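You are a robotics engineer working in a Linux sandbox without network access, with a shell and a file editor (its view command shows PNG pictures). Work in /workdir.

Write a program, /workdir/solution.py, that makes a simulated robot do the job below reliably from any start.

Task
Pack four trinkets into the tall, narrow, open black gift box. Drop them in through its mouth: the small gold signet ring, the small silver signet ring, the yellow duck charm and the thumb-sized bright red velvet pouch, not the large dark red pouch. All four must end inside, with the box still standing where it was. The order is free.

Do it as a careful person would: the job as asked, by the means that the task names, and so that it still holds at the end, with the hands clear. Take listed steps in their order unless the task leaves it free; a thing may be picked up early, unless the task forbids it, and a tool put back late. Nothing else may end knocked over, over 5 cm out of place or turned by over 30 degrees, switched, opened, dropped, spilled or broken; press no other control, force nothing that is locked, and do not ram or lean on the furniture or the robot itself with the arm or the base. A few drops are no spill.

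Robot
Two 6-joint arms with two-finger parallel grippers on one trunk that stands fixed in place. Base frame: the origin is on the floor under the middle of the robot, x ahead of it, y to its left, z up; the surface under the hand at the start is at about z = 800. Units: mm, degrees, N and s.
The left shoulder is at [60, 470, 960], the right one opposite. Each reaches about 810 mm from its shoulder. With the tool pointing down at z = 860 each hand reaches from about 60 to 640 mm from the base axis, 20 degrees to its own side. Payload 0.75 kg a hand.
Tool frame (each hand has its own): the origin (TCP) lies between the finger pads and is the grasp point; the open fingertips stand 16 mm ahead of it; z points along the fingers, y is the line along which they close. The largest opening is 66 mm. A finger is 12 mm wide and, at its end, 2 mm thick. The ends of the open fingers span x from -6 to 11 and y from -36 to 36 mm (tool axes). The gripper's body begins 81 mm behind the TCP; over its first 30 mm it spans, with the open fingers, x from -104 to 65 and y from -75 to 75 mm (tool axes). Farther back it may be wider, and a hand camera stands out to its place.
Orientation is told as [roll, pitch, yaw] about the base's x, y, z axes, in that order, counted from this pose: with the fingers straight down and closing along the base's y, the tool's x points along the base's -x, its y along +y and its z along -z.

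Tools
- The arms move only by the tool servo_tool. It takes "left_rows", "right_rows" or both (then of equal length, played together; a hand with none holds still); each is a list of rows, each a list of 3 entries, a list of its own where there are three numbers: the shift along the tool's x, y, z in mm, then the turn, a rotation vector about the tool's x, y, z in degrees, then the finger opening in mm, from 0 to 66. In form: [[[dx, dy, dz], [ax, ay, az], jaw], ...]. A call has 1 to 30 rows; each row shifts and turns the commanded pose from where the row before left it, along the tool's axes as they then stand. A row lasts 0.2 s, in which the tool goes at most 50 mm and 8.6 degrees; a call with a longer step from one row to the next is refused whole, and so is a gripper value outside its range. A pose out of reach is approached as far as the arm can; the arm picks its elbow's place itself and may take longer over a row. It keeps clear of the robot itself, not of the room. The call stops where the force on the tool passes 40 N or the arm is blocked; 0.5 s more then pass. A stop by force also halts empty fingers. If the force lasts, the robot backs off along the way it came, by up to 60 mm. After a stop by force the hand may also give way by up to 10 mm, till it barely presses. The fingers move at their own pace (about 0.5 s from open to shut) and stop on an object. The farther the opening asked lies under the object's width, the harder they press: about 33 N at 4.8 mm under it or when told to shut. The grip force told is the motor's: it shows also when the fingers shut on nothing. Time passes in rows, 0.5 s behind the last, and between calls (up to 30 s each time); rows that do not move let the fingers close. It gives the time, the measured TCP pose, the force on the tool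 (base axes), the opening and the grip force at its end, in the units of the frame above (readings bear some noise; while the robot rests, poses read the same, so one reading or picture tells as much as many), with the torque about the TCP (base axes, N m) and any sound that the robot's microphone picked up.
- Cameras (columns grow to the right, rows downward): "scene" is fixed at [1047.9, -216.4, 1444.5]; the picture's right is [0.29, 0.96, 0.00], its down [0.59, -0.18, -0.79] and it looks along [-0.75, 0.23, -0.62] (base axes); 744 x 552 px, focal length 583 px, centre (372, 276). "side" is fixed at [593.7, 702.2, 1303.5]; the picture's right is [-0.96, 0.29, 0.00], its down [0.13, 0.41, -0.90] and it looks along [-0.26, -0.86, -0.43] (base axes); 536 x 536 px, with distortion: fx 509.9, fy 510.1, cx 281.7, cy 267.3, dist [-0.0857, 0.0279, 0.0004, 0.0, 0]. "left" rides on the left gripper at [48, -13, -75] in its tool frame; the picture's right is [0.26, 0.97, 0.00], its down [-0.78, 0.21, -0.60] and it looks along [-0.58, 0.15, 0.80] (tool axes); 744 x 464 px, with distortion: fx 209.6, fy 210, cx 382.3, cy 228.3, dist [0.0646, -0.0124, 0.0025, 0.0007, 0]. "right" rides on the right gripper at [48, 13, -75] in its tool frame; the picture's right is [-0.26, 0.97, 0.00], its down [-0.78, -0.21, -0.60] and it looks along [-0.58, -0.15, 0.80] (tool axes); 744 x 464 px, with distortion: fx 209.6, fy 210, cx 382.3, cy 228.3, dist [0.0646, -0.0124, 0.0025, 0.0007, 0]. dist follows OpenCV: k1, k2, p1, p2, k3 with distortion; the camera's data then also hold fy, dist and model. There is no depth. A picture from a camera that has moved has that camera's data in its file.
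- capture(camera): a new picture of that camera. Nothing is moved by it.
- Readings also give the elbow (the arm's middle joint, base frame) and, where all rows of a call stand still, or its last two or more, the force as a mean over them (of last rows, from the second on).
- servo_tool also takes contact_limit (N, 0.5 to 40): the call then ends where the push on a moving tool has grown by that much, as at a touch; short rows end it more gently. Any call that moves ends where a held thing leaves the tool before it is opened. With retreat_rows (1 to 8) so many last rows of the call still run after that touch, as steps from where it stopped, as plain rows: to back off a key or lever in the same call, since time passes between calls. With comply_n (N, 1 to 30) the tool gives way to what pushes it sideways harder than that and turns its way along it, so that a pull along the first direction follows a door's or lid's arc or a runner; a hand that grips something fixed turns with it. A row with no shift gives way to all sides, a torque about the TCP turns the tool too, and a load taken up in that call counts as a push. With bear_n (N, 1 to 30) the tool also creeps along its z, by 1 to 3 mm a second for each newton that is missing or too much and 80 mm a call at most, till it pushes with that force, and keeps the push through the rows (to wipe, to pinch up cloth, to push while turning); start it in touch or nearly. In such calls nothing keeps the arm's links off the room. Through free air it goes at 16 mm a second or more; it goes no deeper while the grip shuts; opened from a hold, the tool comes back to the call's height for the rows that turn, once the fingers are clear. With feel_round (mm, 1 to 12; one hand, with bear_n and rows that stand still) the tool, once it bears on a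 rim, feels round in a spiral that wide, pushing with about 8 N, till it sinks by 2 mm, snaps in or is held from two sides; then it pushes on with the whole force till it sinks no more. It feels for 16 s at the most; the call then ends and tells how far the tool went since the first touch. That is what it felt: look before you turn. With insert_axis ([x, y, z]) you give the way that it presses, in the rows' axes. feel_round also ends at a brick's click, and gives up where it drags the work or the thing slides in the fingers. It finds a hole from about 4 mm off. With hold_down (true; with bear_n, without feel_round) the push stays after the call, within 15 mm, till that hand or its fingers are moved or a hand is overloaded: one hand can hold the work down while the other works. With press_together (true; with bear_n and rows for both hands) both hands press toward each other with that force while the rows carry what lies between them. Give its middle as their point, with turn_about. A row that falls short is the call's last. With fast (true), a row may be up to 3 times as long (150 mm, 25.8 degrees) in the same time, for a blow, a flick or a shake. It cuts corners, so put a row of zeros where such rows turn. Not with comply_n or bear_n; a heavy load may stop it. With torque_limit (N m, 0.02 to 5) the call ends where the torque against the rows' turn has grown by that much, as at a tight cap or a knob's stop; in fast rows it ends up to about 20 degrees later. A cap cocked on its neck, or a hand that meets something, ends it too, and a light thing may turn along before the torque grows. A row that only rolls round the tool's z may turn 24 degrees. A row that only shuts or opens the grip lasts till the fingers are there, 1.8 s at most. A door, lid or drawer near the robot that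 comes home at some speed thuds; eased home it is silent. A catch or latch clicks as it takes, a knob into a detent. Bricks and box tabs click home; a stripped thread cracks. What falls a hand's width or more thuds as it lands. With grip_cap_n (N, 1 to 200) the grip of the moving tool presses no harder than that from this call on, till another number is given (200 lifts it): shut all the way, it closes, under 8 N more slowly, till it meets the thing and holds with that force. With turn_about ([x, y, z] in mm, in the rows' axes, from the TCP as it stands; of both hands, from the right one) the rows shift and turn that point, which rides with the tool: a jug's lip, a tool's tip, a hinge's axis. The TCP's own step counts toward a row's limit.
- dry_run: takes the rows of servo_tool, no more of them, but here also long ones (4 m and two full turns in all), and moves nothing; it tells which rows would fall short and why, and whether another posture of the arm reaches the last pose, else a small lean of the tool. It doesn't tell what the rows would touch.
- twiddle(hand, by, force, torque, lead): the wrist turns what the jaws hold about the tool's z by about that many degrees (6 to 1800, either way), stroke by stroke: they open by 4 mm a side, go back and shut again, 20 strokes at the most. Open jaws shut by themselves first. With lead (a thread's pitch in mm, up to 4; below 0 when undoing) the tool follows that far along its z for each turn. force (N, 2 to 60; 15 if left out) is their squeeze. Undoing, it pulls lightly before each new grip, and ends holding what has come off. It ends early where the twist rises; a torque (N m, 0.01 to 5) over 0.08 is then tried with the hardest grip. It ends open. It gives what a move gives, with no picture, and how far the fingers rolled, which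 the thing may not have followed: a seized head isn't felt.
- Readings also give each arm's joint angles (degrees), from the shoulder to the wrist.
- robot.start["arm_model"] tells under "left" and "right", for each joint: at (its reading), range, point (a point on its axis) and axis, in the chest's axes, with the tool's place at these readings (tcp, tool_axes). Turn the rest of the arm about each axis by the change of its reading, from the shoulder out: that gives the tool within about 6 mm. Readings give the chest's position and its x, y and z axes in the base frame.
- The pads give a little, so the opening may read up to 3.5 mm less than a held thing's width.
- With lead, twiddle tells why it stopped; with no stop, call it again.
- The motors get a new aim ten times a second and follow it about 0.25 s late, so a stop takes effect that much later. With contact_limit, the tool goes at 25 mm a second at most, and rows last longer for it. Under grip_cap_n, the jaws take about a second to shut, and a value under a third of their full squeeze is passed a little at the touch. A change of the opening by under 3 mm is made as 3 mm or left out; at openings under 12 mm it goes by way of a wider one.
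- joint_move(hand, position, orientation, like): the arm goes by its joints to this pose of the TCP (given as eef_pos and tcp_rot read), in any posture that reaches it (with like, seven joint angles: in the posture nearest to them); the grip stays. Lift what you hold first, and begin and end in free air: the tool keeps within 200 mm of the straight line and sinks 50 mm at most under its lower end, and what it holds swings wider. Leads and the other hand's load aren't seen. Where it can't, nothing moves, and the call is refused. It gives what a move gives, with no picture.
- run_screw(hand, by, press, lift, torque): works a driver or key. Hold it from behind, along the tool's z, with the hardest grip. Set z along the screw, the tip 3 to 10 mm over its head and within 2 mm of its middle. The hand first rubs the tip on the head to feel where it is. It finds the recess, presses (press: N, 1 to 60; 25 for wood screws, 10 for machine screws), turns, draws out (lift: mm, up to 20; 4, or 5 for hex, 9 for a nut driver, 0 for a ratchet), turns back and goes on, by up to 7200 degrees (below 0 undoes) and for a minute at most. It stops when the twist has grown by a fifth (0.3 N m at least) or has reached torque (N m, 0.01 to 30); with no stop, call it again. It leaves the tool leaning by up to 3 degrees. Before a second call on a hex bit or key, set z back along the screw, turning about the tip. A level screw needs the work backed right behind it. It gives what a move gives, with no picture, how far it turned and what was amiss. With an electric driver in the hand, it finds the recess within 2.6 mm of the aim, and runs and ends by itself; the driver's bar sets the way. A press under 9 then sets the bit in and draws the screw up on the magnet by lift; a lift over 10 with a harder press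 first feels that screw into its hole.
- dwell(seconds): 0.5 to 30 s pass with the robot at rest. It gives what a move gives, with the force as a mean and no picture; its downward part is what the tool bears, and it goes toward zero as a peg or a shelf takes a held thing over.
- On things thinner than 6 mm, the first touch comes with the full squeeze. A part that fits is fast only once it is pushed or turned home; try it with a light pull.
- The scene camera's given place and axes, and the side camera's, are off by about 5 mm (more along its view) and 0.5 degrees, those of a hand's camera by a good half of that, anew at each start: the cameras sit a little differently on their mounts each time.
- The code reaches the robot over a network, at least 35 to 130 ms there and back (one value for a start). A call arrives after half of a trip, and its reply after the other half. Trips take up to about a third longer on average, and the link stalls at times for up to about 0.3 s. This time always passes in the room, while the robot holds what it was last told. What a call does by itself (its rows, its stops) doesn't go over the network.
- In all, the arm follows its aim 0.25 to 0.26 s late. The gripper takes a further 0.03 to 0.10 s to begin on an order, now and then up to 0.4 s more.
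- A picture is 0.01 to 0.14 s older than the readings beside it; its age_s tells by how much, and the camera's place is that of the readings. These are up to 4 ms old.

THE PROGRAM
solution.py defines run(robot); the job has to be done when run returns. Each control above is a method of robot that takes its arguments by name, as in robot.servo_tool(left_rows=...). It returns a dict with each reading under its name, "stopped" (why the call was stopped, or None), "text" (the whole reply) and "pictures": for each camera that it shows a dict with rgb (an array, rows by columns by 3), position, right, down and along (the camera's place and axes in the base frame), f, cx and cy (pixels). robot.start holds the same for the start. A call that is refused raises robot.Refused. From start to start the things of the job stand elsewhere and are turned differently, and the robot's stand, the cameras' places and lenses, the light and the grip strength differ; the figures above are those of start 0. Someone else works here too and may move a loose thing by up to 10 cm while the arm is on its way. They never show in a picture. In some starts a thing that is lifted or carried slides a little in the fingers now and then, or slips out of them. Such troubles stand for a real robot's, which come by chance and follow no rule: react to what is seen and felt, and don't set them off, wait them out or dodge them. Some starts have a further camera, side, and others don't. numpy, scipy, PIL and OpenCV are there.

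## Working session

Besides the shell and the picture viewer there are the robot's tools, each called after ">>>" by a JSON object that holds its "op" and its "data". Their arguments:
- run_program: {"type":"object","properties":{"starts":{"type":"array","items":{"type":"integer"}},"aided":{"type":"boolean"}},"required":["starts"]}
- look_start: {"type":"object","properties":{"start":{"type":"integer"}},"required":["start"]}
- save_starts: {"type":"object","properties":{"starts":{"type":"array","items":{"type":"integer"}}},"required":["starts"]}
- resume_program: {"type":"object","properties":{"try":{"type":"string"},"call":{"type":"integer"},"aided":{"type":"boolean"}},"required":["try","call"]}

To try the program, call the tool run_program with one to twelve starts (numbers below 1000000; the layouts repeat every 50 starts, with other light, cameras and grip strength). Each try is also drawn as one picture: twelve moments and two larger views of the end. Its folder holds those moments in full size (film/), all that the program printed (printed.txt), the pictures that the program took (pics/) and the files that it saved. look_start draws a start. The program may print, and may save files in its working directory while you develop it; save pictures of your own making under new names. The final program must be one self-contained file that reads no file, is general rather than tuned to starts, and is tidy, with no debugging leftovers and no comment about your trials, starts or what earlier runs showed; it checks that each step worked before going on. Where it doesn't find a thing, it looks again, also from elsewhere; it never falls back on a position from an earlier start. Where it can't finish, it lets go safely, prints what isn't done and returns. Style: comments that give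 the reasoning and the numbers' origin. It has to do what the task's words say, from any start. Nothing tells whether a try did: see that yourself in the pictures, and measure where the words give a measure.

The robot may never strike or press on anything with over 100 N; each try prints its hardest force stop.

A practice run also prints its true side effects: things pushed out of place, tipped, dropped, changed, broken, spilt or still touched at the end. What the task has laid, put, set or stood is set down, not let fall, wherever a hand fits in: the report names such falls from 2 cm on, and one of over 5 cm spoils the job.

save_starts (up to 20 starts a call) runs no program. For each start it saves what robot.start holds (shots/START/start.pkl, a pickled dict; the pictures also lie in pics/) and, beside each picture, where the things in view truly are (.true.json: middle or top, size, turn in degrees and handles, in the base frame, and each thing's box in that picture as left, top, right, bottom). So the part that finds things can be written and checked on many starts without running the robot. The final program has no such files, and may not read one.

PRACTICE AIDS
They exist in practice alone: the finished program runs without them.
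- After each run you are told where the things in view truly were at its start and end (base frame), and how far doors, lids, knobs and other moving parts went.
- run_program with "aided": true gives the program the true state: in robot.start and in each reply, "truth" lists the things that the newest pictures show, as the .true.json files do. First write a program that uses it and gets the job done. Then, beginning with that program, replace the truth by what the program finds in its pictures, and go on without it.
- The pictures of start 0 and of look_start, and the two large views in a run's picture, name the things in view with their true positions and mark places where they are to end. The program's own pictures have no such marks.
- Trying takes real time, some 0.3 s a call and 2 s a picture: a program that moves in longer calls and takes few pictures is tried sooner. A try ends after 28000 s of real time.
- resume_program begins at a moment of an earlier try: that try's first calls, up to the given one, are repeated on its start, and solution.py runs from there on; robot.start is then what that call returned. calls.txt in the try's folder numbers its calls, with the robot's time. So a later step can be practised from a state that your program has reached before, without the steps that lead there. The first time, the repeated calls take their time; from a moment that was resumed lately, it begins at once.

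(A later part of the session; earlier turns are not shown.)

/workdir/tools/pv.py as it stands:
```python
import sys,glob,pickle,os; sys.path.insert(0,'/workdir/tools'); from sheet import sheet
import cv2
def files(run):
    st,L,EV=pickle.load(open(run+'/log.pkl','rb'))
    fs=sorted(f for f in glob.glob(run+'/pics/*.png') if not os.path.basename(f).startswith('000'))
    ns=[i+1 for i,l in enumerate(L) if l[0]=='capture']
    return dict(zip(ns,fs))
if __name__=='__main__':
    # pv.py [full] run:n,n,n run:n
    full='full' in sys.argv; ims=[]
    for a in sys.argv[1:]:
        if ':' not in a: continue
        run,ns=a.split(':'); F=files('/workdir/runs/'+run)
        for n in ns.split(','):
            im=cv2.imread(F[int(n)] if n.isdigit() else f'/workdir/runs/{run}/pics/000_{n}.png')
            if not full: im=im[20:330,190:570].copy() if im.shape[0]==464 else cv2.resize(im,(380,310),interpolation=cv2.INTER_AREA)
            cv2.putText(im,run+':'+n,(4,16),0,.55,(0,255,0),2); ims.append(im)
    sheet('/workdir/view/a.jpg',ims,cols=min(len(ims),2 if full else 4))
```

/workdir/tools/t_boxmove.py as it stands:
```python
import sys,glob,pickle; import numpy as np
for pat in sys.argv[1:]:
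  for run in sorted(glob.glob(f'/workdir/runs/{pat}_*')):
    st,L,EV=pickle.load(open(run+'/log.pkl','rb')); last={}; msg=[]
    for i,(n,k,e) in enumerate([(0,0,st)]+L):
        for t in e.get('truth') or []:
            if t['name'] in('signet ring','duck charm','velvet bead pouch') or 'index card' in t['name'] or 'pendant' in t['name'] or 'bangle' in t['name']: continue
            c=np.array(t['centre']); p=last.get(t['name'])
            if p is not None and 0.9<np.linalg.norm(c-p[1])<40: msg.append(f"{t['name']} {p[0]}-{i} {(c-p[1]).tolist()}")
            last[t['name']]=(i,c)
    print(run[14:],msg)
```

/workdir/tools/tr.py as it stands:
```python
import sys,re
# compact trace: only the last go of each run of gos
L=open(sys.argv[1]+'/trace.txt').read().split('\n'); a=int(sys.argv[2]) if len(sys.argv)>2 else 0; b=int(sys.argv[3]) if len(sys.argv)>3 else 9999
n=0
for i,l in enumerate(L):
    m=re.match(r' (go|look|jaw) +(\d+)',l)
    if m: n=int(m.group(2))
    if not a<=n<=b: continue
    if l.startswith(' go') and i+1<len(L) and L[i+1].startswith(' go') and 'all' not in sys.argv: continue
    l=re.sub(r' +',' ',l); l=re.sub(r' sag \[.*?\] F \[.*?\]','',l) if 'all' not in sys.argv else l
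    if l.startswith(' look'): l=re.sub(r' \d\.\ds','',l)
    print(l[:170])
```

>>> {"op": "run_program", "data": {"starts": [61,63,64,65,66,67,68,69,70,71,72,73], "aided": true}}

```text
start 61: the program ran to its end; ended at 265 s after 162 calls; force stops 0; side effects: none; picture: runs/010_start61/film.png
truly, at the start (base frame, mm): signet ring middle [400.0, 247.0, 803.0], turned 18.0 degrees; tall gift box middle [420.0, 40.0, 838.0], turned -139.0 degrees; signet ring middle [323.0, -183.0, 803.0], turned 105.0 degrees; duck charm middle [628.0, 208.0, 817.0], turned 81.0 degrees; velvet bead pouch middle [642.0, -58.0, 818.0], turned -39.0 degrees; red jar lid middle [565.0, 340.0, 867.0], turned -90.0 degrees; red bead jar middle [565.0, 340.0, 835.0], turned -90.0 degrees; blue jar lid middle [565.0, 415.0, 867.0], turned -90.0 degrees; wide shallow drawer middle [443.0, 61.0, 698.0], slid to 0.0 (shut 0.0, open 360.0); blue bead jar middle [565.0, 415.0, 835.0], turned -90.0 degrees
truly, at the end (base frame, mm): tall gift box middle [419.0, 39.0, 838.0], turned -139.0 degrees; velvet bead pouch middle [423.0, 49.0, 823.0], turned -34.0 degrees; big satin scrunchie middle [350.0, -500.0, 815.0], turned -90.0 degrees; red jar lid middle [565.0, 340.0, 867.0], turned -90.0 degrees; blue jar lid middle [565.0, 415.0, 867.0], turned -90.0 degrees; red bead jar middle [565.0, 340.0, 835.0], turned -90.0 degrees; white jar lid middle [565.0, 490.0, 867.0], turned -90.0 degrees; blue bead jar middle [565.0, 415.0, 835.0], turned -90.0 degrees; index card middle [565.0, -420.0, 801.0], turned -90.0 degrees; white bead jar middle [565.0, 490.0, 835.0], turned -90.0 degrees; small satin scrunchie middle [350.0, -630.0, 814.0], turned -90.0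 degrees; spray bottle trigger middle [753.0, 335.0, 1025.0], turned to -0.0 degrees (shut 0.0, open 20.0); wing earring card middle [399.0, 654.0, 801.0], turned -90.0 degrees; index card middle [660.0, -420.0, 801.0], turned -90.0 degrees; bangle middle [570.0, 580.0, 803.0], turned -90.0 degrees; rubber stamp middle [630.0, -540.0, 839.0], turned 0.0 degrees
truly, parts that move: wide shallow drawer slides from 0 (shut) to 360 (open) mm: 0 at the start, 0 to 0 on the way, 0 at the end; spray bottle trigger turns from 0 (shut) to 20 (open) degrees: -0 at the start, -0 to -0 on the way, -0 at the end; embosser lever turns from 0 (shut) to 45 (open) degrees: -0 at the start, -0 to -0 on the way, -0 at the end; tare key slides from 0 (shut) to 2 (open) mm: -0 at the start, -0 to -0 on the way, -0 at the end
All four trinkets are in the box.

start 63: the program ran to its end; ended at 282 s after 176 calls; force stops 0; side effects: none; picture: runs/010_start63/film.png
truly, at the start (base frame, mm): signet ring middle [500.0, 267.0, 803.0], turned -24.0 degrees; tall gift box middle [426.0, 98.0, 838.0], turned 61.0 degrees; signet ring middle [381.0, 26.0, 803.0], turned -86.0 degrees; duck charm middle [531.0, 222.0, 817.0], turned 1.0 degrees; velvet bead pouch middle [625.0, -144.0, 818.0], turned -144.0 degrees; red jar lid middle [565.0, 340.0, 867.0], turned -90.0 degrees; red bead jar middle [565.0, 340.0, 835.0], turned -90.0 degrees; blue jar lid middle [565.0, 415.0, 867.0], turned -90.0 degrees; wide shallow drawer middle [443.0, 61.0, 698.0], slid to 0.0 (shut 0.0, open 360.0); blue bead jar middle [565.0, 415.0, 835.0], turned -90.0 degrees
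truly, at the end (base frame, mm): tall gift box middle [426.0, 98.0, 838.0], turned 61.0 degrees; velvet bead pouch middle [422.0, 112.0, 833.0], turned -113.0 degrees; red jar lid middle [565.0, 340.0, 867.0], turned -90.0 degrees; big satin scrunchie middle [350.0, -500.0, 815.0], turned -90.0 degrees; blue jar lid middle [565.0, 415.0, 867.0], turned -90.0 degrees; red bead jar middle [565.0, 340.0, 835.0], turned -90.0 degrees; white jar lid middle [565.0, 490.0, 867.0], turned -90.0 degrees; blue bead jar middle [565.0, 415.0, 835.0], turned -90.0 degrees; white bead jar middle [565.0, 490.0, 835.0], turned -90.0 degrees; index card middle [565.0, -420.0, 801.0], turned -90.0 degrees; small satin scrunchie middle [350.0, -630.0, 814.0], turned -90.0 degrees; spray bottle trigger middle [753.0, 335.0, 1025.0], turned to -0.0 degrees (shut 0.0, open 20.0); wing earring card middle [399.0, 654.0, 801.0], turned -90.0 degrees; bangle middle [570.0, 580.0, 803.0], turned -90.0 degrees; index card middle [660.0, -420.0, 801.0], turned -90.0 degrees; resin pendant middle [680.0, 340.0, 803.0], turned 0.0 degrees
truly, parts that move: wide shallow drawer slides from 0 (shut) to 360 (open) mm: 0 at the start, 0 to 0 on the way, 0 at the end; spray bottle trigger turns from 0 (shut) to 20 (open) degrees: -0 at the start, -0 to -0 on the way, -0 at the end; embosser lever turns from 0 (shut) to 45 (open) degrees: -0 at the start, -0 to -0 on the way, -0 at the end; tare key slides from 0 (shut) to 2 (open) mm: -0 at the start, -0 to -0 on the way, -0 at the end; counter plus key slides from 0 (shut) to 2 (open) mm: -0 at the start, -0 to -0 on the way, -0 at the end; counter zero key slides from 0 (shut) to 2 (open) mm: -0 at the start, -0 to -0 on the way, -0 at the end
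Setback: the pouch is gone from its place
All four trinkets are in the box.

start 64: the program ran to its end; ended at 265 s after 172 calls; force stops 0; side effects: none; picture: runs/010_start64/film.png
truly, at the start (base frame, mm): signet ring middle [425.0, -36.0, 803.0], turned 6.0 degrees; tall gift box middle [494.0, -160.0, 838.0], turned -29.0 degrees; signet ring middle [370.0, -41.0, 803.0], turned -93.0 degrees; duck charm middle [545.0, 77.0, 817.0], turned -27.0 degrees; velvet bead pouch middle [540.0, -284.0, 818.0], turned 99.0 degrees; red jar lid middle [565.0, 240.0, 867.0], turned -90.0 degrees; red bead jar middle [565.0, 240.0, 835.0], turned -90.0 degrees; wide shallow drawer middle [443.0, -39.0, 698.0], slid to 0.0 (shut 0.0, open 360.0); blue jar lid middle [565.0, 315.0, 867.0], turned -90.0 degrees; tall gift box lid middle [630.0, -50.0, 808.0], turned -90.0 degrees; blue bead jar middle [565.0, 315.0, 835.0], turned -90.0 degrees
truly, at the end (base frame, mm): tall gift box middle [494.0, -159.0, 838.0], turned -29.0 degrees; velvet bead pouch middle [479.0, -165.0, 832.0], turned 147.0 degrees; blue jar lid middle [565.0, 315.0, 867.0], turned -90.0 degrees; white jar lid middle [565.0, 390.0, 867.0], turned -90.0 degrees; red jar lid middle [565.0, 240.0, 867.0], turned -90.0 degrees; blue bead jar middle [565.0, 315.0, 835.0], turned -90.0 degrees; white bead jar middle [565.0, 390.0, 835.0], turned -90.0 degrees; red bead jar middle [565.0, 240.0, 835.0], turned -90.0 degrees; wing earring card middle [399.0, 554.0, 801.0], turned -90.0 degrees; big satin scrunchie middle [350.0, -600.0, 815.0], turned -90.0 degrees; bangle middle [570.0, 480.0, 803.0], turned -90.0 degrees; index card middle [565.0, -520.0, 801.0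], turned -90.0 degrees; bangle middle [570.0, 565.0, 803.0], turned -90.0 degrees; spray bottle trigger middle [753.0, 235.0, 1025.0], turned to -0.0 degrees (shut 0.0, open 20.0); resin pendant middle [680.0, 350.0, 803.0], turned 0.0 degrees; resin pendant middle [680.0, 295.0, 803.0], turned 0.0 degrees
truly, parts that move: wide shallow drawer slides from 0 (shut) to 360 (open) mm: 0 at the start, 0 to 0 on the way, 0 at the end; spray bottle trigger turns from 0 (shut) to 20 (open) degrees: -0 at the start, -0 to -0 on the way, -0 at the end; tare key slides from 0 (shut) to 2 (open) mm: -0 at the start, -0 to -0 on the way, -0 at the end; embosser lever turns from 0 (shut) to 45 (open) degrees: -0 at the start, -0 to -0 on the way, -0 at the end; counter plus key slides from 0 (shut) to 2 (open) mm: -0 at the start, -0 to -0 on the way, -0 at the end
Setback: the first ring is gone from its place
All four trinkets are in the box.

start 65: the program ran to its end; ended at 250 s after 158 calls; force stops 0; side effects: none; picture: runs/010_start65/film.png
truly, at the start (base frame, mm): signet ring middle [402.0, -45.0, 803.0], turned -52.0 degrees; tall gift box middle [493.0, 51.0, 838.0], turned 25.0 degrees; signet ring middle [304.0, -84.0, 803.0], turned 58.0 degrees; duck charm middle [587.0, 107.0, 817.0], turned -90.0 degrees; velvet bead pouch middle [557.0, -277.0, 818.0], turned 151.0 degrees; red jar lid middle [565.0, 240.0, 867.0], turned -90.0 degrees; wide shallow drawer middle [443.0, -39.0, 698.0], slid to 0.0 (shut 0.0, open 360.0); red bead jar middle [565.0, 240.0, 835.0], turned -90.0 degrees; tall gift box lid middle [630.0, -50.0, 808.0], turned -90.0 degrees; blue jar lid middle [565.0, 315.0, 867.0], turned -90.0 degrees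; blue bead jar middle [565.0, 315.0, 835.0], turned -90.0 degrees
truly, at the end (base frame, mm): tall gift box middle [493.0, 51.0, 838.0], turned 25.0 degrees; velvet bead pouch middle [478.0, 58.0, 817.0], turned 115.0 degrees; blue jar lid middle [565.0, 315.0, 867.0], turned -90.0 degrees; white jar lid middle [565.0, 390.0, 867.0], turned -90.0 degrees; red jar lid middle [565.0, 240.0, 867.0], turned -90.0 degrees; blue bead jar middle [565.0, 315.0, 835.0], turned -90.0 degrees; white bead jar middle [565.0, 390.0, 835.0], turned -90.0 degrees; red bead jar middle [565.0, 240.0, 835.0], turned -90.0 degrees; wing earring card middle [399.0, 554.0, 801.0], turned -90.0 degrees; big satin scrunchie middle [350.0, -600.0, 815.0], turned -90.0 degrees; bangle middle [570.0, 480.0, 803.0], turned -90.0 degrees; index card middle [565.0, -520.0, 801.0], turned -90.0 degrees; bangle middle [570.0, 565.0, 803.0], turned -90.0 degrees; spray bottle trigger middle [753.0, 235.0, 1025.0], turned to -0.0 degrees (shut 0.0, open 20.0); resin pendant middle [680.0, 350.0, 803.0], turned 0.0 degrees; resin pendant middle [680.0, 295.0, 803.0], turned 0.0 degrees
truly, parts that move: wide shallow drawer slides from 0 (shut) to 360 (open) mm: 0 at the start, 0 to 0 on the way, 0 at the end; spray bottle trigger turns from 0 (shut) to 20 (open) degrees: -0 at the start, -0 to -0 on the way, -0 at the end; embosser lever turns from 0 (shut) to 45 (open) degrees: -0 at the start, -0 to -0 on the way, -0 at the end; tare key slides from 0 (shut) to 2 (open) mm: -0 at the start, -0 to -0 on the way, -0 at the end; counter plus key slides from 0 (shut) to 2 (open) mm: -0 at the start, -0 to -0 on the way, -0 at the end
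All four trinkets are in the box.

start 66: the program ran to its end; ended at 266 s after 162 calls; force stops 0; side effects: none; picture: runs/010_start66/film.png
truly, at the start (base frame, mm): signet ring middle [285.0, 152.0, 803.0], turned -20.0 degrees; tall gift box middle [420.0, -29.0, 838.0], turned -94.0 degrees; signet ring middle [381.0, -263.0, 803.0], turned 112.0 degrees; duck charm middle [558.0, 16.0, 817.0], turned -54.0 degrees; velvet bead pouch middle [536.0, -151.0, 818.0], turned -32.0 degrees; red jar lid middle [515.0, 240.0, 867.0], turned -90.0 degrees; red bead jar middle [515.0, 240.0, 835.0], turned -90.0 degrees; pliers middle [658.0, -222.0, 808.0], turned -82.0 degrees; tall gift box lid middle [580.0, -50.0, 808.0], turned -90.0 degrees; blue jar lid middle [515.0, 315.0, 867.0], turned -90.0 degrees; index card middle [515.0, -520.0, 801.0], turned -90.0 degrees; wide shallow drawer middle [393.0, -39.0, 698.0], slid to 0.0 (shut 0.0, open 360.0); blue bead jar middle [515.0, 315.0, 835.0], turned -90.0 degrees; big satin scrunchie middle [300.0, -600.0, 815.0], turned -90.0 degrees; white jar lid middle [515.0, 390.0, 867.0], turned -90.0 degrees
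truly, at the end (base frame, mm): tall gift box middle [420.0, -29.0, 838.0], turned -94.0 degrees; velvet bead pouch middle [408.0, -41.0, 835.0], turned -31.0 degrees; blue jar lid middle [515.0, 315.0, 867.0], turned -90.0 degrees; white jar lid middle [515.0, 390.0, 867.0], turned -90.0 degrees; red jar lid middle [515.0, 240.0, 867.0], turned -90.0 degrees; blue bead jar middle [515.0, 315.0, 835.0], turned -90.0 degrees; white bead jar middle [515.0, 390.0, 835.0], turned -90.0 degrees; red bead jar middle [515.0, 240.0, 835.0], turned -90.0 degrees; wing earring card middle [349.0, 554.0, 801.0], turned -90.0 degrees; bangle middle [520.0, 480.0, 803.0], turned -90.0 degrees; big satin scrunchie middle [300.0, -600.0, 815.0], turned -90.0 degrees; index card middle [515.0, -520.0, 801.0], turned -90.0 degrees; spray bottle trigger middle [703.0, 235.0, 1025.0], turned to -0.0 degrees (shut 0.0, open 20.0); resin pendant middle [630.0, 350.0, 803.0], turned 0.0 degrees; resin pendant middle [630.0, 295.0, 803.0], turned 0.0 degrees; bangle middle [520.0, 565.0, 803.0], turned -90.0 degrees
truly, parts that move: wide shallow drawer slides from 0 (shut) to 360 (open) mm: 0 at the start, 0 to 0 on the way, 0 at the end; spray bottle trigger turns from 0 (shut) to 20 (open) degrees: -0 at the start, -0 to -0 on the way, -0 at the end; embosser lever turns from 0 (shut) to 45 (open) degrees: -0 at the start, -0 to -0 on the way, -0 at the end; tare key slides from 0 (shut) to 2 (open) mm: -0 at the start, -0 to -0 on the way, -0 at the end
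All four trinkets are in the box.

start 67: the program ran to its end; ended at 275 s after 164 calls; force stops 0; side effects: none; picture: runs/010_start67/film.png
truly, at the start (base frame, mm): signet ring middle [447.0, 93.0, 803.0], turned 1.0 degrees; tall gift box middle [411.0, 27.0, 838.0], turned -102.0 degrees; signet ring middle [444.0, -203.0, 803.0], turned -24.0 degrees; duck charm middle [544.0, 94.0, 817.0], turned 30.0 degrees; velvet bead pouch middle [567.0, -47.0, 818.0], turned 56.0 degrees; red jar lid middle [565.0, 290.0, 867.0], turned -90.0 degrees; red bead jar middle [565.0, 290.0, 835.0], turned -90.0 degrees; blue jar lid middle [565.0, 365.0, 867.0], turned -90.0 degrees; blue bead jar middle [565.0, 365.0, 835.0], turned -90.0 degrees; wide shallow drawer middle [443.0, 11.0, 698.0], slid to 0.0 (shut 0.0, open 360.0); white jar lid middle [565.0, 440.0, 867.0], turned -90.0 degrees; tall gift box lid middle [630.0, 0.0, 808.0], turned -90.0 degrees
truly, at the end (base frame, mm): tall gift box middle [410.0, 27.0, 838.0], turned -102.0 degrees; duck charm middle [391.0, 20.0, 821.0], turned -31.0 degrees; velvet bead pouch middle [409.0, 24.0, 826.0], turned 70.0 degrees; blue jar lid middle [565.0, 365.0, 867.0], turned -90.0 degrees; red jar lid middle [565.0, 290.0, 867.0], turned -90.0 degrees; white jar lid middle [565.0, 440.0, 867.0], turned -90.0 degrees; blue bead jar middle [565.0, 365.0, 835.0], turned -90.0 degrees; red bead jar middle [565.0, 290.0, 835.0], turned -90.0 degrees; big satin scrunchie middle [350.0, -550.0, 815.0], turned -90.0 degrees; white bead jar middle [565.0, 440.0, 835.0], turned -90.0 degrees; index card middle [565.0, -470.0, 801.0], turned -90.0 degrees; wing earring card middle [399.0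, 604.0, 801.0], turned -90.0 degrees; bangle middle [570.0, 530.0, 803.0], turned -90.0 degrees; spray bottle trigger middle [753.0, 285.0, 1025.0], turned to -0.0 degrees (shut 0.0, open 20.0); small satin scrunchie middle [350.0, -680.0, 814.0], turned -90.0 degrees; resin pendant middle [680.0, 345.0, 803.0], turned 0.0 degrees
truly, parts that move: wide shallow drawer slides from 0 (shut) to 360 (open) mm: 0 at the start, 0 to 0 on the way, 0 at the end; spray bottle trigger turns from 0 (shut) to 20 (open) degrees: -0 at the start, -0 to -0 on the way, -0 at the end; tare key slides from 0 (shut) to 2 (open) mm: -0 at the start, -0 to -0 on the way, -0 at the end; embosser lever turns from 0 (shut) to 45 (open) degrees: -0 at the start, -0 to -0 on the way, -0 at the end
All four trinkets are in the box.

start 68: the program ran to its end; ended at 272 s after 162 calls; force stops 0; side effects: none; picture: runs/010_start68/film.png
truly, at the start (base frame, mm): signet ring middle [324.0, 212.0, 803.0], turned -108.0 degrees; tall gift box middle [423.0, 63.0, 838.0], turned -112.0 degrees; signet ring middle [397.0, -104.0, 803.0], turned 59.0 degrees; duck charm middle [561.0, 270.0, 817.0], turned 130.0 degrees; velvet bead pouch middle [500.0, 27.0, 818.0], turned 81.0 degrees; red jar lid middle [515.0, 340.0, 867.0], turned -90.0 degrees; wide shallow drawer middle [393.0, 61.0, 698.0], slid to 0.0 (shut 0.0, open 360.0); tall gift box lid middle [580.0, 50.0, 808.0], turned -90.0 degrees; red bead jar middle [515.0, 340.0, 835.0], turned -90.0 degrees; blue jar lid middle [515.0, 415.0, 867.0], turned -90.0 degrees; blue bead jar middle [515.0, 415.0, 835.0], turned -90.0 degrees; pliers middle [658.0, -122.0, 808.0], turned -82.0 degrees
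truly, at the end (base frame, mm): tall gift box middle [425.0, 62.0, 838.0], turned -112.0 degrees; velvet bead pouch middle [423.0, 51.0, 837.0], turned 31.0 degrees; red jar lid middle [515.0, 340.0, 867.0], turned -90.0 degrees; blue jar lid middle [515.0, 415.0, 867.0], turned -90.0 degrees; red bead jar middle [515.0, 340.0, 835.0], turned -90.0 degrees; big satin scrunchie middle [300.0, -500.0, 815.0], turned -90.0 degrees; blue bead jar middle [515.0, 415.0, 835.0], turned -90.0 degrees; white jar lid middle [515.0, 490.0, 867.0], turned -90.0 degrees; index card middle [515.0, -420.0, 801.0], turned -90.0 degrees; white bead jar middle [515.0, 490.0, 835.0], turned -90.0 degrees; spray bottle trigger middle [703.0, 335.0, 1025.0], turned to -0.0 degrees (shut 0.0, open 20.0); small satin scrunchie middle [300.0, -630.0, 814.0], turned -90.0 degrees; index card middle [610.0, -420.0, 801.0], turned -90.0 degrees; rubber stamp middle [580.0, -540.0, 839.0], turned 0.0 degrees; resin pendant middle [630.0, 340.0, 803.0], turned 0.0 degrees; resin pendant middle [630.0, 395.0, 803.0], turned 0.0 degrees
truly, parts that move: wide shallow drawer slides from 0 (shut) to 360 (open) mm: 0 at the start, 0 to 0 on the way, 0 at the end; spray bottle trigger turns from 0 (shut) to 20 (open) degrees: -0 at the start, -0 to -0 on the way, -0 at the end; tare key slides from 0 (shut) to 2 (open) mm: -0 at the start, -0 to -0 on the way, -0 at the end; embosser lever turns from 0 (shut) to 45 (open) degrees: -0 at the start, -0 to -0 on the way, -0 at the end
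All four trinkets are in the box.

start 69: the program ran to its end; ended at 314 s after 192 calls; force stops 0; side effects: none; picture: runs/010_start69/film.png
truly, at the start (base frame, mm): signet ring middle [487.0, 136.0, 803.0], turned 3.0 degrees; tall gift box middle [470.0, -55.0, 838.0], turned 152.0 degrees; signet ring middle [397.0, -194.0, 803.0], turned -106.0 degrees; duck charm middle [532.0, 16.0, 817.0], turned 93.0 degrees; velvet bead pouch middle [581.0, -117.0, 818.0], turned 119.0 degrees; red jar lid middle [565.0, 240.0, 867.0], turned -90.0 degrees; red bead jar middle [565.0, 240.0, 835.0], turned -90.0 degrees; blue jar lid middle [565.0, 315.0, 867.0], turned -90.0 degrees; wide shallow drawer middle [443.0, -39.0, 698.0], slid to 0.0 (shut 0.0, open 360.0); tall gift box lid middle [630.0, -50.0, 808.0], turned -90.0 degrees; blue bead jar middle [565.0, 315.0, 835.0], turned -90.0 degrees
truly, at the end (base frame, mm): tall gift box middle [470.0, -55.0, 838.0], turned 152.0 degrees; blue jar lid middle [565.0, 315.0, 867.0], turned -90.0 degrees; white jar lid middle [565.0, 390.0, 867.0], turned -90.0 degrees; red jar lid middle [565.0, 240.0, 867.0], turned -90.0 degrees; blue bead jar middle [565.0, 315.0, 835.0], turned -90.0 degrees; white bead jar middle [565.0, 390.0, 835.0], turned -90.0 degrees; red bead jar middle [565.0, 240.0, 835.0], turned -90.0 degrees; wing earring card middle [399.0, 554.0, 801.0], turned -90.0 degrees; big satin scrunchie middle [350.0, -600.0, 815.0], turned -90.0 degrees; bangle middle [570.0, 480.0, 803.0], turned -90.0 degrees; index card middle [565.0, -520.0, 801.0], turned -90.0 degrees; bangle middle [570.0, 565.0, 803.0], turned -90.0 degrees; spray bottle trigger middle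 [753.0, 235.0, 1025.0], turned to -0.0 degrees (shut 0.0, open 20.0); resin pendant middle [680.0, 350.0, 803.0], turned 0.0 degrees; resin pendant middle [680.0, 295.0, 803.0], turned 0.0 degrees; crumpled paper ball middle [669.0, 460.0, 817.0], turned -90.0 degrees
truly, parts that move: wide shallow drawer slides from 0 (shut) to 360 (open) mm: 0 at the start, 0 to 0 on the way, 0 at the end; spray bottle trigger turns from 0 (shut) to 20 (open) degrees: -0 at the start, -0 to -0 on the way, -0 at the end; embosser lever turns from 0 (shut) to 45 (open) degrees: -0 at the start, -0 to -0 on the way, -0 at the end; tare key slides from 0 (shut) to 2 (open) mm: -0 at the start, -0 to -0 on the way, -0 at the end
Setback: the pouch is gone from its place
All four trinkets are in the box.

start 70: the program ran to its end; ended at 258 s after 158 calls; force stops 0; side effects: none; picture: runs/010_start70/film.png
truly, at the start (base frame, mm): signet ring middle [300.0, 226.0, 803.0], turned -120.0 degrees; tall gift box middle [401.0, 29.0, 838.0], turned -4.0 degrees; signet ring middle [310.0, -14.0, 803.0], turned -117.0 degrees; duck charm middle [466.0, 147.0, 817.0], turned 4.0 degrees; velvet bead pouch middle [530.0, -73.0, 818.0], turned 53.0 degrees; red jar lid middle [515.0, 290.0, 867.0], turned -90.0 degrees; red bead jar middle [515.0, 290.0, 835.0], turned -90.0 degrees; blue jar lid middle [515.0, 365.0, 867.0], turned -90.0 degrees; blue bead jar middle [515.0, 365.0, 835.0], turned -90.0 degrees; white jar lid middle [515.0, 440.0, 867.0], turned -90.0 degrees; wide shallow drawer middle [393.0, 11.0, 698.0], slid to 0.0 (shut 0.0, open 360.0); tall gift box lid middle [580.0, 0.0, 808.0], turned -90.0 degrees; white bead jar middle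 [515.0, 440.0, 835.0], turned -90.0 degrees; spray bottle trigger middle [703.0, 285.0, 1025.0], turned to -0.0 degrees (shut 0.0, open 20.0); resin pendant middle [630.0, 290.0, 803.0], turned 0.0 degrees; resin pendant middle [630.0, 345.0, 803.0], turned 0.0 degrees
truly, at the end (base frame, mm): tall gift box middle [401.0, 29.0, 838.0], turned -4.0 degrees; velvet bead pouch middle [390.0, 42.0, 831.0], turned 77.0 degrees; blue jar lid middle [515.0, 365.0, 867.0], turned -90.0 degrees; red jar lid middle [515.0, 290.0, 867.0], turned -90.0 degrees; white jar lid middle [515.0, 440.0, 867.0], turned -90.0 degrees; blue bead jar middle [515.0, 365.0, 835.0], turned -90.0 degrees; red bead jar middle [515.0, 290.0, 835.0], turned -90.0 degrees; white bead jar middle [515.0, 440.0, 835.0], turned -90.0 degrees; big satin scrunchie middle [300.0, -550.0, 815.0], turned -90.0 degrees; index card middle [515.0, -470.0, 801.0], turned -90.0 degrees; spray bottle trigger middle [703.0, 285.0, 1025.0], turned to -0.0 degrees (shut 0.0, open 20.0); bangle middle [520.0, 530.0, 803.0], turned -90.0 degrees; resin pendant middle [630.0, 345.0, 803.0], turned 0.0 degrees; resin pendant middle [630.0, 290.0, 803.0], turned 0.0 degrees; index card middle [610.0, -470.0, 801.0], turned -90.0 degrees; crumpled paper ball middle [619.0, 510.0, 817.0], turned -90.0 degrees
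truly, parts that move: wide shallow drawer slides from 0 (shut) to 360 (open) mm: 0 at the start, 0 to 0 on the way, 0 at the end; spray bottle trigger turns from 0 (shut) to 20 (open) degrees: -0 at the start, -0 to -0 on the way, -0 at the end; embosser lever turns from 0 (shut) to 45 (open) degrees: -0 at the start, -0 to -0 on the way, -0 at the end; tare key slides from 0 (shut) to 2 (open) mm: -0 at the start, -0 to -0 on the way, -0 at the end
All four trinkets are in the box.

start 71: the program ran to its end; ended at 273 s after 167 calls; force stops 0; side effects: none; picture: runs/010_start71/film.png
truly, at the start (base frame, mm): signet ring middle [429.0, 47.0, 803.0], turned -91.0 degrees; tall gift box middle [443.0, -48.0, 838.0], turned -7.0 degrees; signet ring middle [295.0, -115.0, 803.0], turned -139.0 degrees; duck charm middle [560.0, 126.0, 817.0], turned -171.0 degrees; velvet bead pouch middle [616.0, -152.0, 818.0], turned -20.0 degrees; red jar lid middle [565.0, 290.0, 867.0], turned -90.0 degrees; wide shallow drawer middle [443.0, 11.0, 698.0], slid to 0.0 (shut 0.0, open 360.0); red bead jar middle [565.0, 290.0, 835.0], turned -90.0 degrees; tall gift box lid middle [630.0, 0.0, 808.0], turned -90.0 degrees; blue jar lid middle [565.0, 365.0, 867.0], turned -90.0 degrees
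truly, at the end (base frame, mm): tall gift box middle [443.0, -48.0, 838.0], turned -7.0 degrees; velvet bead pouch middle [431.0, -60.0, 833.0], turned -25.0 degrees; red jar lid middle [565.0, 290.0, 867.0], turned -90.0 degrees; blue jar lid middle [565.0, 365.0, 867.0], turned -90.0 degrees; white jar lid middle [565.0, 440.0, 867.0], turned -90.0 degrees; big satin scrunchie middle [350.0, -550.0, 815.0], turned -90.0 degrees; red bead jar middle [565.0, 290.0, 835.0], turned -90.0 degrees; blue bead jar middle [565.0, 365.0, 835.0], turned -90.0 degrees; white bead jar middle [565.0, 440.0, 835.0], turned -90.0 degrees; index card middle [565.0, -470.0, 801.0], turned -90.0 degrees; wing earring card middle [399.0, 604.0, 801.0], turned -90.0 degrees; bangle middle [570.0, 530.0, 803.0], turned -90.0 degrees; spray bottle trigger middle [753.0, 285.0, 1025.0], turned to -0.0 degrees (shut 0.0, open 20.0); small satin scrunchie middle [350.0, -680.0, 814.0], turned -90.0 degrees; resin pendant middle [680.0, 290.0, 803.0], turned 0.0 degrees
truly, parts that move: wide shallow drawer slides from 0 (shut) to 360 (open) mm: 0 at the start, 0 to 0 on the way, 0 at the end; spray bottle trigger turns from 0 (shut) to 20 (open) degrees: -0 at the start, -0 to -0 on the way, -0 at the end; embosser lever turns from 0 (shut) to 45 (open) degrees: -0 at the start, -0 to -0 on the way, -0 at the end; tare key slides from 0 (shut) to 2 (open) mm: -0 at the start, -0 to -0 on the way, -0 at the end
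All four trinkets are in the box.

start 72: the program ran to its end; ended at 404 s after 240 calls; force stops 0; side effects: none; picture: runs/010_start72/film.png
truly, at the start (base frame, mm): signet ring middle [389.0, 88.0, 803.0], turned 71.0 degrees; tall gift box middle [331.0, -38.0, 838.0], turned 57.0 degrees; signet ring middle [400.0, 13.0, 803.0], turned 63.0 degrees; duck charm middle [568.0, 116.0, 817.0], turned -59.0 degrees; velvet bead pouch middle [526.0, -247.0, 818.0], turned -105.0 degrees; red jar lid middle [515.0, 290.0, 867.0], turned -90.0 degrees; red bead jar middle [515.0, 290.0, 835.0], turned -90.0 degrees; blue jar lid middle [515.0, 365.0, 867.0], turned -90.0 degrees; blue bead jar middle [515.0, 365.0, 835.0], turned -90.0 degrees; tall gift box lid middle [580.0, 0.0, 808.0], turned -90.0 degrees; white jar lid middle [515.0, 440.0, 867.0], turned -90.0 degrees; spray bottle trigger middle [703.0, 285.0, 1025.0], turned to -0.0 degrees (shut 0.0, open 20.0); white bead jar middle [515.0, 440.0, 835.0], turned -90.0 degrees; resin pendant middle [630.0, 290.0, 803.0], turned 0.0 degrees; resin pendant middle [630.0, 345.0, 803.0], turned 0.0 degrees
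truly, at the end (base frame, mm): tall gift box middle [331.0, -37.0, 838.0], turned 57.0 degrees; signet ring middle [318.0, -36.0, 815.0], turned 4.0 degrees; duck charm middle [319.0, -18.0, 810.0], turned 169.0 degrees; blue jar lid middle [515.0, 365.0, 867.0], turned -90.0 degrees; red jar lid middle [515.0, 290.0, 867.0], turned -90.0 degrees; white jar lid middle [515.0, 440.0, 867.0], turned -90.0 degrees; blue bead jar middle [515.0, 365.0, 835.0], turned -90.0 degrees; red bead jar middle [515.0, 290.0, 835.0], turned -90.0 degrees; white bead jar middle [515.0, 440.0, 835.0], turned -90.0 degrees; big satin scrunchie middle [300.0, -550.0, 815.0], turned -90.0 degrees; index card middle [515.0, -470.0, 801.0], turned -90.0 degrees; spray bottle trigger middle [703.0, 285.0, 1025.0], turned to -0.0 degrees (shut 0.0, open 20.0); bangle middle [520.0, 530.0, 803.0], turned -90.0 degrees; wing earring card middle [349.0, 604.0, 801.0], turned -90.0 degrees; resin pendant middle [630.0, 345.0, 803.0], turned 0.0 degrees; resin pendant middle [630.0, 290.0, 803.0], turned 0.0 degrees
truly, parts that move: spray bottle trigger turns from 0 (shut) to 20 (open) degrees: -0 at the start, -0 to -0 on the way, -0 at the end; wide shallow drawer slides from 0 (shut) to 360 (open) mm: 0 at the start, 0 to 0 on the way, 0 at the end; embosser lever turns from 0 (shut) to 45 (open) degrees: -0 at the start, -0 to -0 on the way, -0 at the end; tare key slides from 0 (shut) to 2 (open) mm: -0 at the start, -0 to -0 on the way, -0 at the end; counter plus key slides from 0 (shut) to 2 (open) mm: -0 at the start, -0 to -0 on the way, -0 at the end; counter zero key slides from 0 (shut) to 2 (open) mm: -0 at the start, -0 to -0 on the way, -0 at the end
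Setback: the first ring has been moved
Setback: from near, that is not the second ring
Setback: the second ring is nowhere to be seen
All four trinkets are in the box.

start 73: the program ran to its end; ended at 261 s after 163 calls; force stops 0; side effects: none; picture: runs/010_start73/film.png
truly, at the start (base frame, mm): signet ring middle [446.0, 140.0, 803.0], turned 62.0 degrees; tall gift box middle [432.0, -9.0, 838.0], turned 78.0 degrees; signet ring middle [369.0, -58.0, 803.0], turned -93.0 degrees; duck charm middle [610.0, 72.0, 817.0], turned -105.0 degrees; velvet bead pouch middle [493.0, -221.0, 818.0], turned -156.0 degrees; red jar lid middle [515.0, 240.0, 867.0], turned -90.0 degrees; red bead jar middle [515.0, 240.0, 835.0], turned -90.0 degrees; blue jar lid middle [515.0, 315.0, 867.0], turned -90.0 degrees; wide shallow drawer middle [393.0, -39.0, 698.0], slid to 0.0 (shut 0.0, open 360.0); blue bead jar middle [515.0, 315.0, 835.0], turned -90.0 degrees; tall gift box lid middle [580.0, -50.0, 808.0], turned -90.0 degrees; white jar lid middle [515.0, 390.0, 867.0], turned -90.0 degrees
truly, at the end (base frame, mm): tall gift box middle [432.0, -9.0, 838.0], turned 78.0 degrees; duck charm middle [419.0, -26.0, 809.0], turned -74.0 degrees; velvet bead pouch middle [421.0, 2.0, 825.0], turned -123.0 degrees; blue jar lid middle [515.0, 315.0, 867.0], turned -90.0 degrees; white jar lid middle [515.0, 390.0, 867.0], turned -90.0 degrees; red jar lid middle [515.0, 240.0, 867.0], turned -90.0 degrees; blue bead jar middle [515.0, 315.0, 835.0], turned -90.0 degrees; white bead jar middle [515.0, 390.0, 835.0], turned -90.0 degrees; red bead jar middle [515.0, 240.0, 835.0], turned -90.0 degrees; bangle middle [520.0,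 480.0, 803.0], turned -90.0 degrees; big satin scrunchie middle [300.0, -600.0, 815.0], turned -90.0 degrees; spray bottle trigger middle [703.0, 235.0, 1025.0], turned to -0.0 degrees (shut 0.0, open 20.0); index card middle [515.0, -520.0, 801.0], turned -90.0 degrees; resin pendant middle [630.0, 350.0, 803.0], turned 0.0 degrees; bangle middle [520.0, 565.0, 803.0], turned -90.0 degrees; resin pendant middle [630.0, 295.0, 803.0], turned 0.0 degrees
truly, parts that move: wide shallow drawer slides from 0 (shut) to 360 (open) mm: 0 at the start, 0 to 0 on the way, 0 at the end; spray bottle trigger turns from 0 (shut) to 20 (open) degrees: -0 at the start, -0 to -0 on the way, -0 at the end; embosser lever turns from 0 (shut) to 45 (open) degrees: -0 at the start, -0 to -0 on the way, -0 at the end; tare key slides from 0 (shut) to 2 (open) mm: -0 at the start, -0 to -0 on the way, -0 at the end
All four trinkets are in the box.
```

```bash
cd /workdir && python3 tools/t_end.py 010 | cut -c1-200; python3 tools/t_boxmove.py 010 | grep -v '\[\]' | cut -c1-160; python3 tools/tr.py runs/010_start72 0 36 | cut -c1-150
```

```text
010_start61 cams 4 seen inside [2, 1, 1] open 22.4 22.1 16.4 21.6 Fmax 29 [] []
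010_start63 cams 4 seen inside [2, 1, 1] open 21.5 21.5 14.8 29.2 Fmax 29 ['velvet@126[687, -203, 811]'] ['the pouch is gone from its place']
010_start64 cams 4 seen inside [2, 1, 1] open 20.0 15.9 20.9 21.4 Fmax 30 ['signet@20[386, -84, 803]'] ['the first ring is gone from its place']
010_start65 cams 4 seen inside [2, 1, 1] open 19.9 21.8 15.4 18.0 Fmax 35 [] []
010_start66 cams 4 seen inside [2, 1, 1] open 20.5 22.8 14.5 20.8 Fmax 33 [] []
010_start67 cams 4 seen inside [2, 1, 1] open 22.7 22.1 17.1 18.2 Fmax 33 [] []
010_start68 cams 4 seen inside [2, 1, 1] open 22.1 20.8 14.6 17.9 Fmax 32 [] []
010_start69 cams 4 seen inside [2, 1, 1] open 20.8 20.5 14.7 21.1 Fmax 35 ['velvet@142[497, -147, 818]'] ['the pouch is gone from its place']
010_start70 cams 4 seen inside [2, 1, 1] open 22.4 22.8 17.2 17.8 Fmax 31 [] []
010_start71 cams 4 seen inside [2, 1, 1] open 20.0 20.0 14.8 21.3 Fmax 34 [] []
010_start72 cams 4 seen inside [2, 1, 1] open 15.2 20.8 22.0 21.0 Fmax 34 ['signet@18[370, 138, 803]'] ['the first ring has been moved', 'from near, that is not the second ring', 'the second ring is n
010_start73 cams 4 seen inside [2, 1, 1] open 22.8 21.3 16.7 17.5 Fmax 33 [] []
010_start61 ['tall gift box 116-117 [-1.0, -1.0, 0.0]']
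010_start64 ['tall gift box 92-93 [0.0, 1.0, 0.0]']
010_start67 ['tall gift box 118-119 [-1.0, 0.0, 0.0]']
010_start68 ['tall gift box 116-117 [2.0, -1.0, 0.0]']
010_start72 ['tall gift box 64-65 [0.0, 1.0, 0.0]']
 look 0 scene box[327.6 -36.2]e3.9 first[387.6 88.8]e1.6 second[397.6 12.8]e2.4 duck[568.9 114.4]e1.8 pouch[ 523.5 -248.4]e2.8
 look 0 side box[330.4 -39.8]e1.9 first[389.3 85.6]e2.5 second[399.6 10. ]e3.0 duck[570.7 111.9]e4.9 pouch[ 525.9 -250.6]e3.6
 look 0 left box[331.6 -41.7]e3.7 first[390.6 84.1]e4.2 second[400.7 8.6]e4.4 duck[571.5 110.9]e6.2
 look 0 right box[331.3 -41.8]e3.8 pouch[ 526.7 -252.5]e5.6
 go 3 right to [ 330. -330. 1080.] err [-0.8 -0.1 -0.5] tip 262.2 q [25. -9. 97. 8. 77. -7.] op 66.0
 look 5 scene box[331.9 -41.4]e3.6 first[391. 84.3]e4.2 second[401.2 8.7]e4.5 duck[572. 111.2]e6.3 pouch[ 527.7 -252.3]e5.5
 look 6 side box[332. -41.2]e3.4 first[391.1 84.5]e4.1 second[401.2 8.9]e4.3 duck[572.1 111.4]e6.2 pouch[ 527.6 -252.1]e5.3
 look 7 left box[329.9 -38.8]e1.3 first[388.9 87.1]e0.9 duck[570.1 114.1]e2.8
 look 8 right box[331.9 -39.4]e1.7 pouch[ 527.9 -249.7]e3.3
 plan_grip left ring cost 0.0 yaw -50 lean -1 0.1s
 plan_drop left cost 0.2 yaw -60 lean 11
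 plan_drop right cost 0.0 yaw 60 lean -1
 plan_grip right ring cost 3.2 yaw 60 lean 19 0.1s
 plan_drop right cost 0.1 yaw 60 lean 7
 plan_drop left cost 0.2 yaw -60 lean 11
 go 9 left to [393.3 83.4 966. ] err [ -0.9 6. -17.4] tip 132.5 q [-49. 45. 50. -2. 87. 2.] op 42.0
 look 10 left box[331.1 -38.5]e0.5 first[389.7 87.5]e0.9
 plan_grip left ring cost 0.0 yaw -50 lean -1 0.1s
 go 14 left to [392.1 84.7 916. ] err [ 1.3 -0.3 1.3] tip 101.3 q [-49. 45. 56. -2. 78. 2.] op 42.0
 look 15 left box[330.9 -38.3]e0.3 first[389.4 87.8]e0.4
 go 18 left to [391.5 85.2 866. ] err [-0. 0.5 -0.1] tip 49.9 q [-49. 48. 62. -2. 70. 2.] op 42.0
 look 19 left first[370.1 137.8]e0.2
>> Setback: the first ring has been moved
 go 20 left to [392.1 85.2 966. ] err [-0.7 0.8 0.3] tip 150.3 q [-49. 43. 50. -2. 86. 1.] op 42.0
 plan_grip left ring cost 0.6 yaw -110 lean 11 0.1s
 plan_drop left cost 0.1 yaw -60 lean 7
 plan_drop right cost 0.1 yaw 60 lean 3
 plan_grip right ring cost 4.9 yaw -140 lean -9 0.2s
 plan_drop right cost 0.0 yaw 60 lean -5
 plan_drop left cost 0.3 yaw -60 lean 7
 go 21 left to [404.5 25.4 967.1] err [-0.2 -1. -3.4] tip 146.6 q [-49. 52. 36. -11. 85. 63.] op 42.0
 look 22 left box[330.7 -38.1]e0.3
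 plan_grip left ring cost 0.6 yaw -110 lean 11 0.1s
 go 26 left to [402.7 21.2 917.1] err [ 0.6 -0.8 -0.3] tip 99.7 q [-49. 53. 43. -12. 77. 63.] op 42.0
 look 27 left box[330.6 -38.1]e0.4
>> Setback: from near, that is not the second ring
 go 28 left to [404.8 25.4 967.1] err [-2.3 -0.1 -1.2] tip 148.8 q [-49. 52. 36. -11. 86. 62.] op 42.0
 plan_grip left duck cost 0.5 yaw -30 lean 15 0.1s
 plan_drop left cost 0.1 yaw -60 lean 11
 plan_drop right cost 0.1 yaw 60 lean 7
 plan_grip right duck cost inf 0.1s
 go 29 left to [552.9 125.3 968.3] err [ 2.2 -0.9 0.1] tip 151.1 q [-35. 55. 30. -0. 78. -4.] op 42.0
 look 30 left duck[568.8 115.8]e0.8 pouch[ 526.2 -248. ]e1.0
 plan_grip left duck cost 0.6 yaw -30 lean 15 0.1s
 go 34 left to [557.7 122.2 918.3] err [1. 1.2 2.6] tip 103.6 q [-35. 56. 38. -0. 70. -4.] op 42.0
 look 35 left duck[568.6 115.9]e0.6
```

```bash
cd /workdir && python3 tools/pv.py 010_start72:10,19,22,27 && grep -n "jaw.* 0.0 ->" runs/010_start63/trace.txt | cut -c1-80 | tail -1; python3 tools/tr.py runs/010_start63 118 165 | cut -c1-130 | grep -v plan_drop; cp view/a.jpg view/b.jpg
```

```text
193: jaw  156 right 0.0 -> 29.2 14.3 at [ 684.4 -199.3  826.2] t 248.6
 go 118 right to [ 589.2 -162.6 975.5] err [ -3. 0.2 -20.6] tip 137.4 q [30. 48. 47. -1. 60. 0.] op 50.0
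 look 119 right pouch[ 621.7 -143.7]e3.3
 plan_grip right pouch cost 1.2 yaw 30 lean 27 0.1s
 go 123 right to [ 600.4 -156. 925.5] err [ 1. 0.2 -2.1] tip 105.9 q [30. 52. 47. -1. 55. 0.] op 50.0
 look 124 right pouch[ 621.9 -143.6]e3.2
 go 127 right to [ 610.9 -149.9 875.5] err [1.1 0. 1.9] tip 59.9 q [30. 57. 47. -1. 49. 1.] op 50.0
 look 128 right 
>> Setback: the pouch is gone from its place
 go 130 right to [ 330. -330. 1080.] err [-2.1 -0.6 8.2] tip 270.8 q [ 26. -10. 96. 1. 77. -9.] op 65.9
 look 132 scene box[422.3 98.9]e3.8 pouch[ 684.4 -199.4]e4.5
 look 133 side box[422.6 98.6]e3.5 pouch[ 682.2 -199.4]e6.0
 look 134 left pouch[ 682.2 -199.2]e6.2
 look 135 right pouch[ 682.8 -199. ]e5.8
 plan_grip left pouch cost inf 0.1s
 plan_grip right pouch cost 2.0 yaw 20 lean 35 0.1s
 go 136 right to [ 637. -215.7 975.2] err [ 0.4 -1. -23. ] tip 134.9 q [25. 48. 51. -5. 49. 7.] op 50.0
 look 137 right pouch[ 682.7 -199. ]e5.8
 plan_grip right pouch cost 2.3 yaw 20 lean 35 0.1s
 go 141 right to [ 651.7 -210.3 925.2] err [ 1.3 -1. -0.3] tip 107.7 q [25. 51. 50. -5. 43. 7.] op 50.0
 look 142 right pouch[ 682.6 -199. ]e5.9
 go 145 right to [ 666.4 -204.9 875.2] err [ 0.5 -0.4 -0.5] tip 57.5 q [25. 58. 48. -5. 39. 7.] op 50.0
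 look 146 right pouch[ 682.6 -199. ]e5.9
 go 149 right to [ 677.1 -201. 839.2] err [-0.1 0.2 -0.6] tip 21.4 q [24. 64. 44. -5. 38. 7.] op 50.0
 look 150 right pouch[ 682.7 -199. ]e5.9
 go 154 right to [ 681.3 -199.5 825.2] err [ 1. 0.2 -0.5] tip 7.5 q [24. 66. 42. -5. 37. 7.] op 50.0
 look 155 right pouch[ 682.8 -198.9]e5.8
 jaw 156 right 0.0 -> 29.2 14.3 at [ 684.4 -199.3 826.2] t 248.6
 go 157 right to [ 641.6 -214.6 967.2] err [ 1. -0.5 -1.2] tip 148.8 q [25. 47. 50. -5. 48. 7.] op 28.9
 go 158 right to [424. 100.2 957.2] err [-2.5 -0.2 0.9] tip 140.9 q [57. 59. 31. 1. 56. -3.] op 28.9
 look 159 right box[423.4 99.5]e3.0
 go 162 right to [424.1 100.7 917.2] err [ 1.7 -1. -0.3] tip 99.6 q [57. 61. 35. 1. 50. -4.] op 28.9
 look 163 right box[423.3 99.6]e3.1
```

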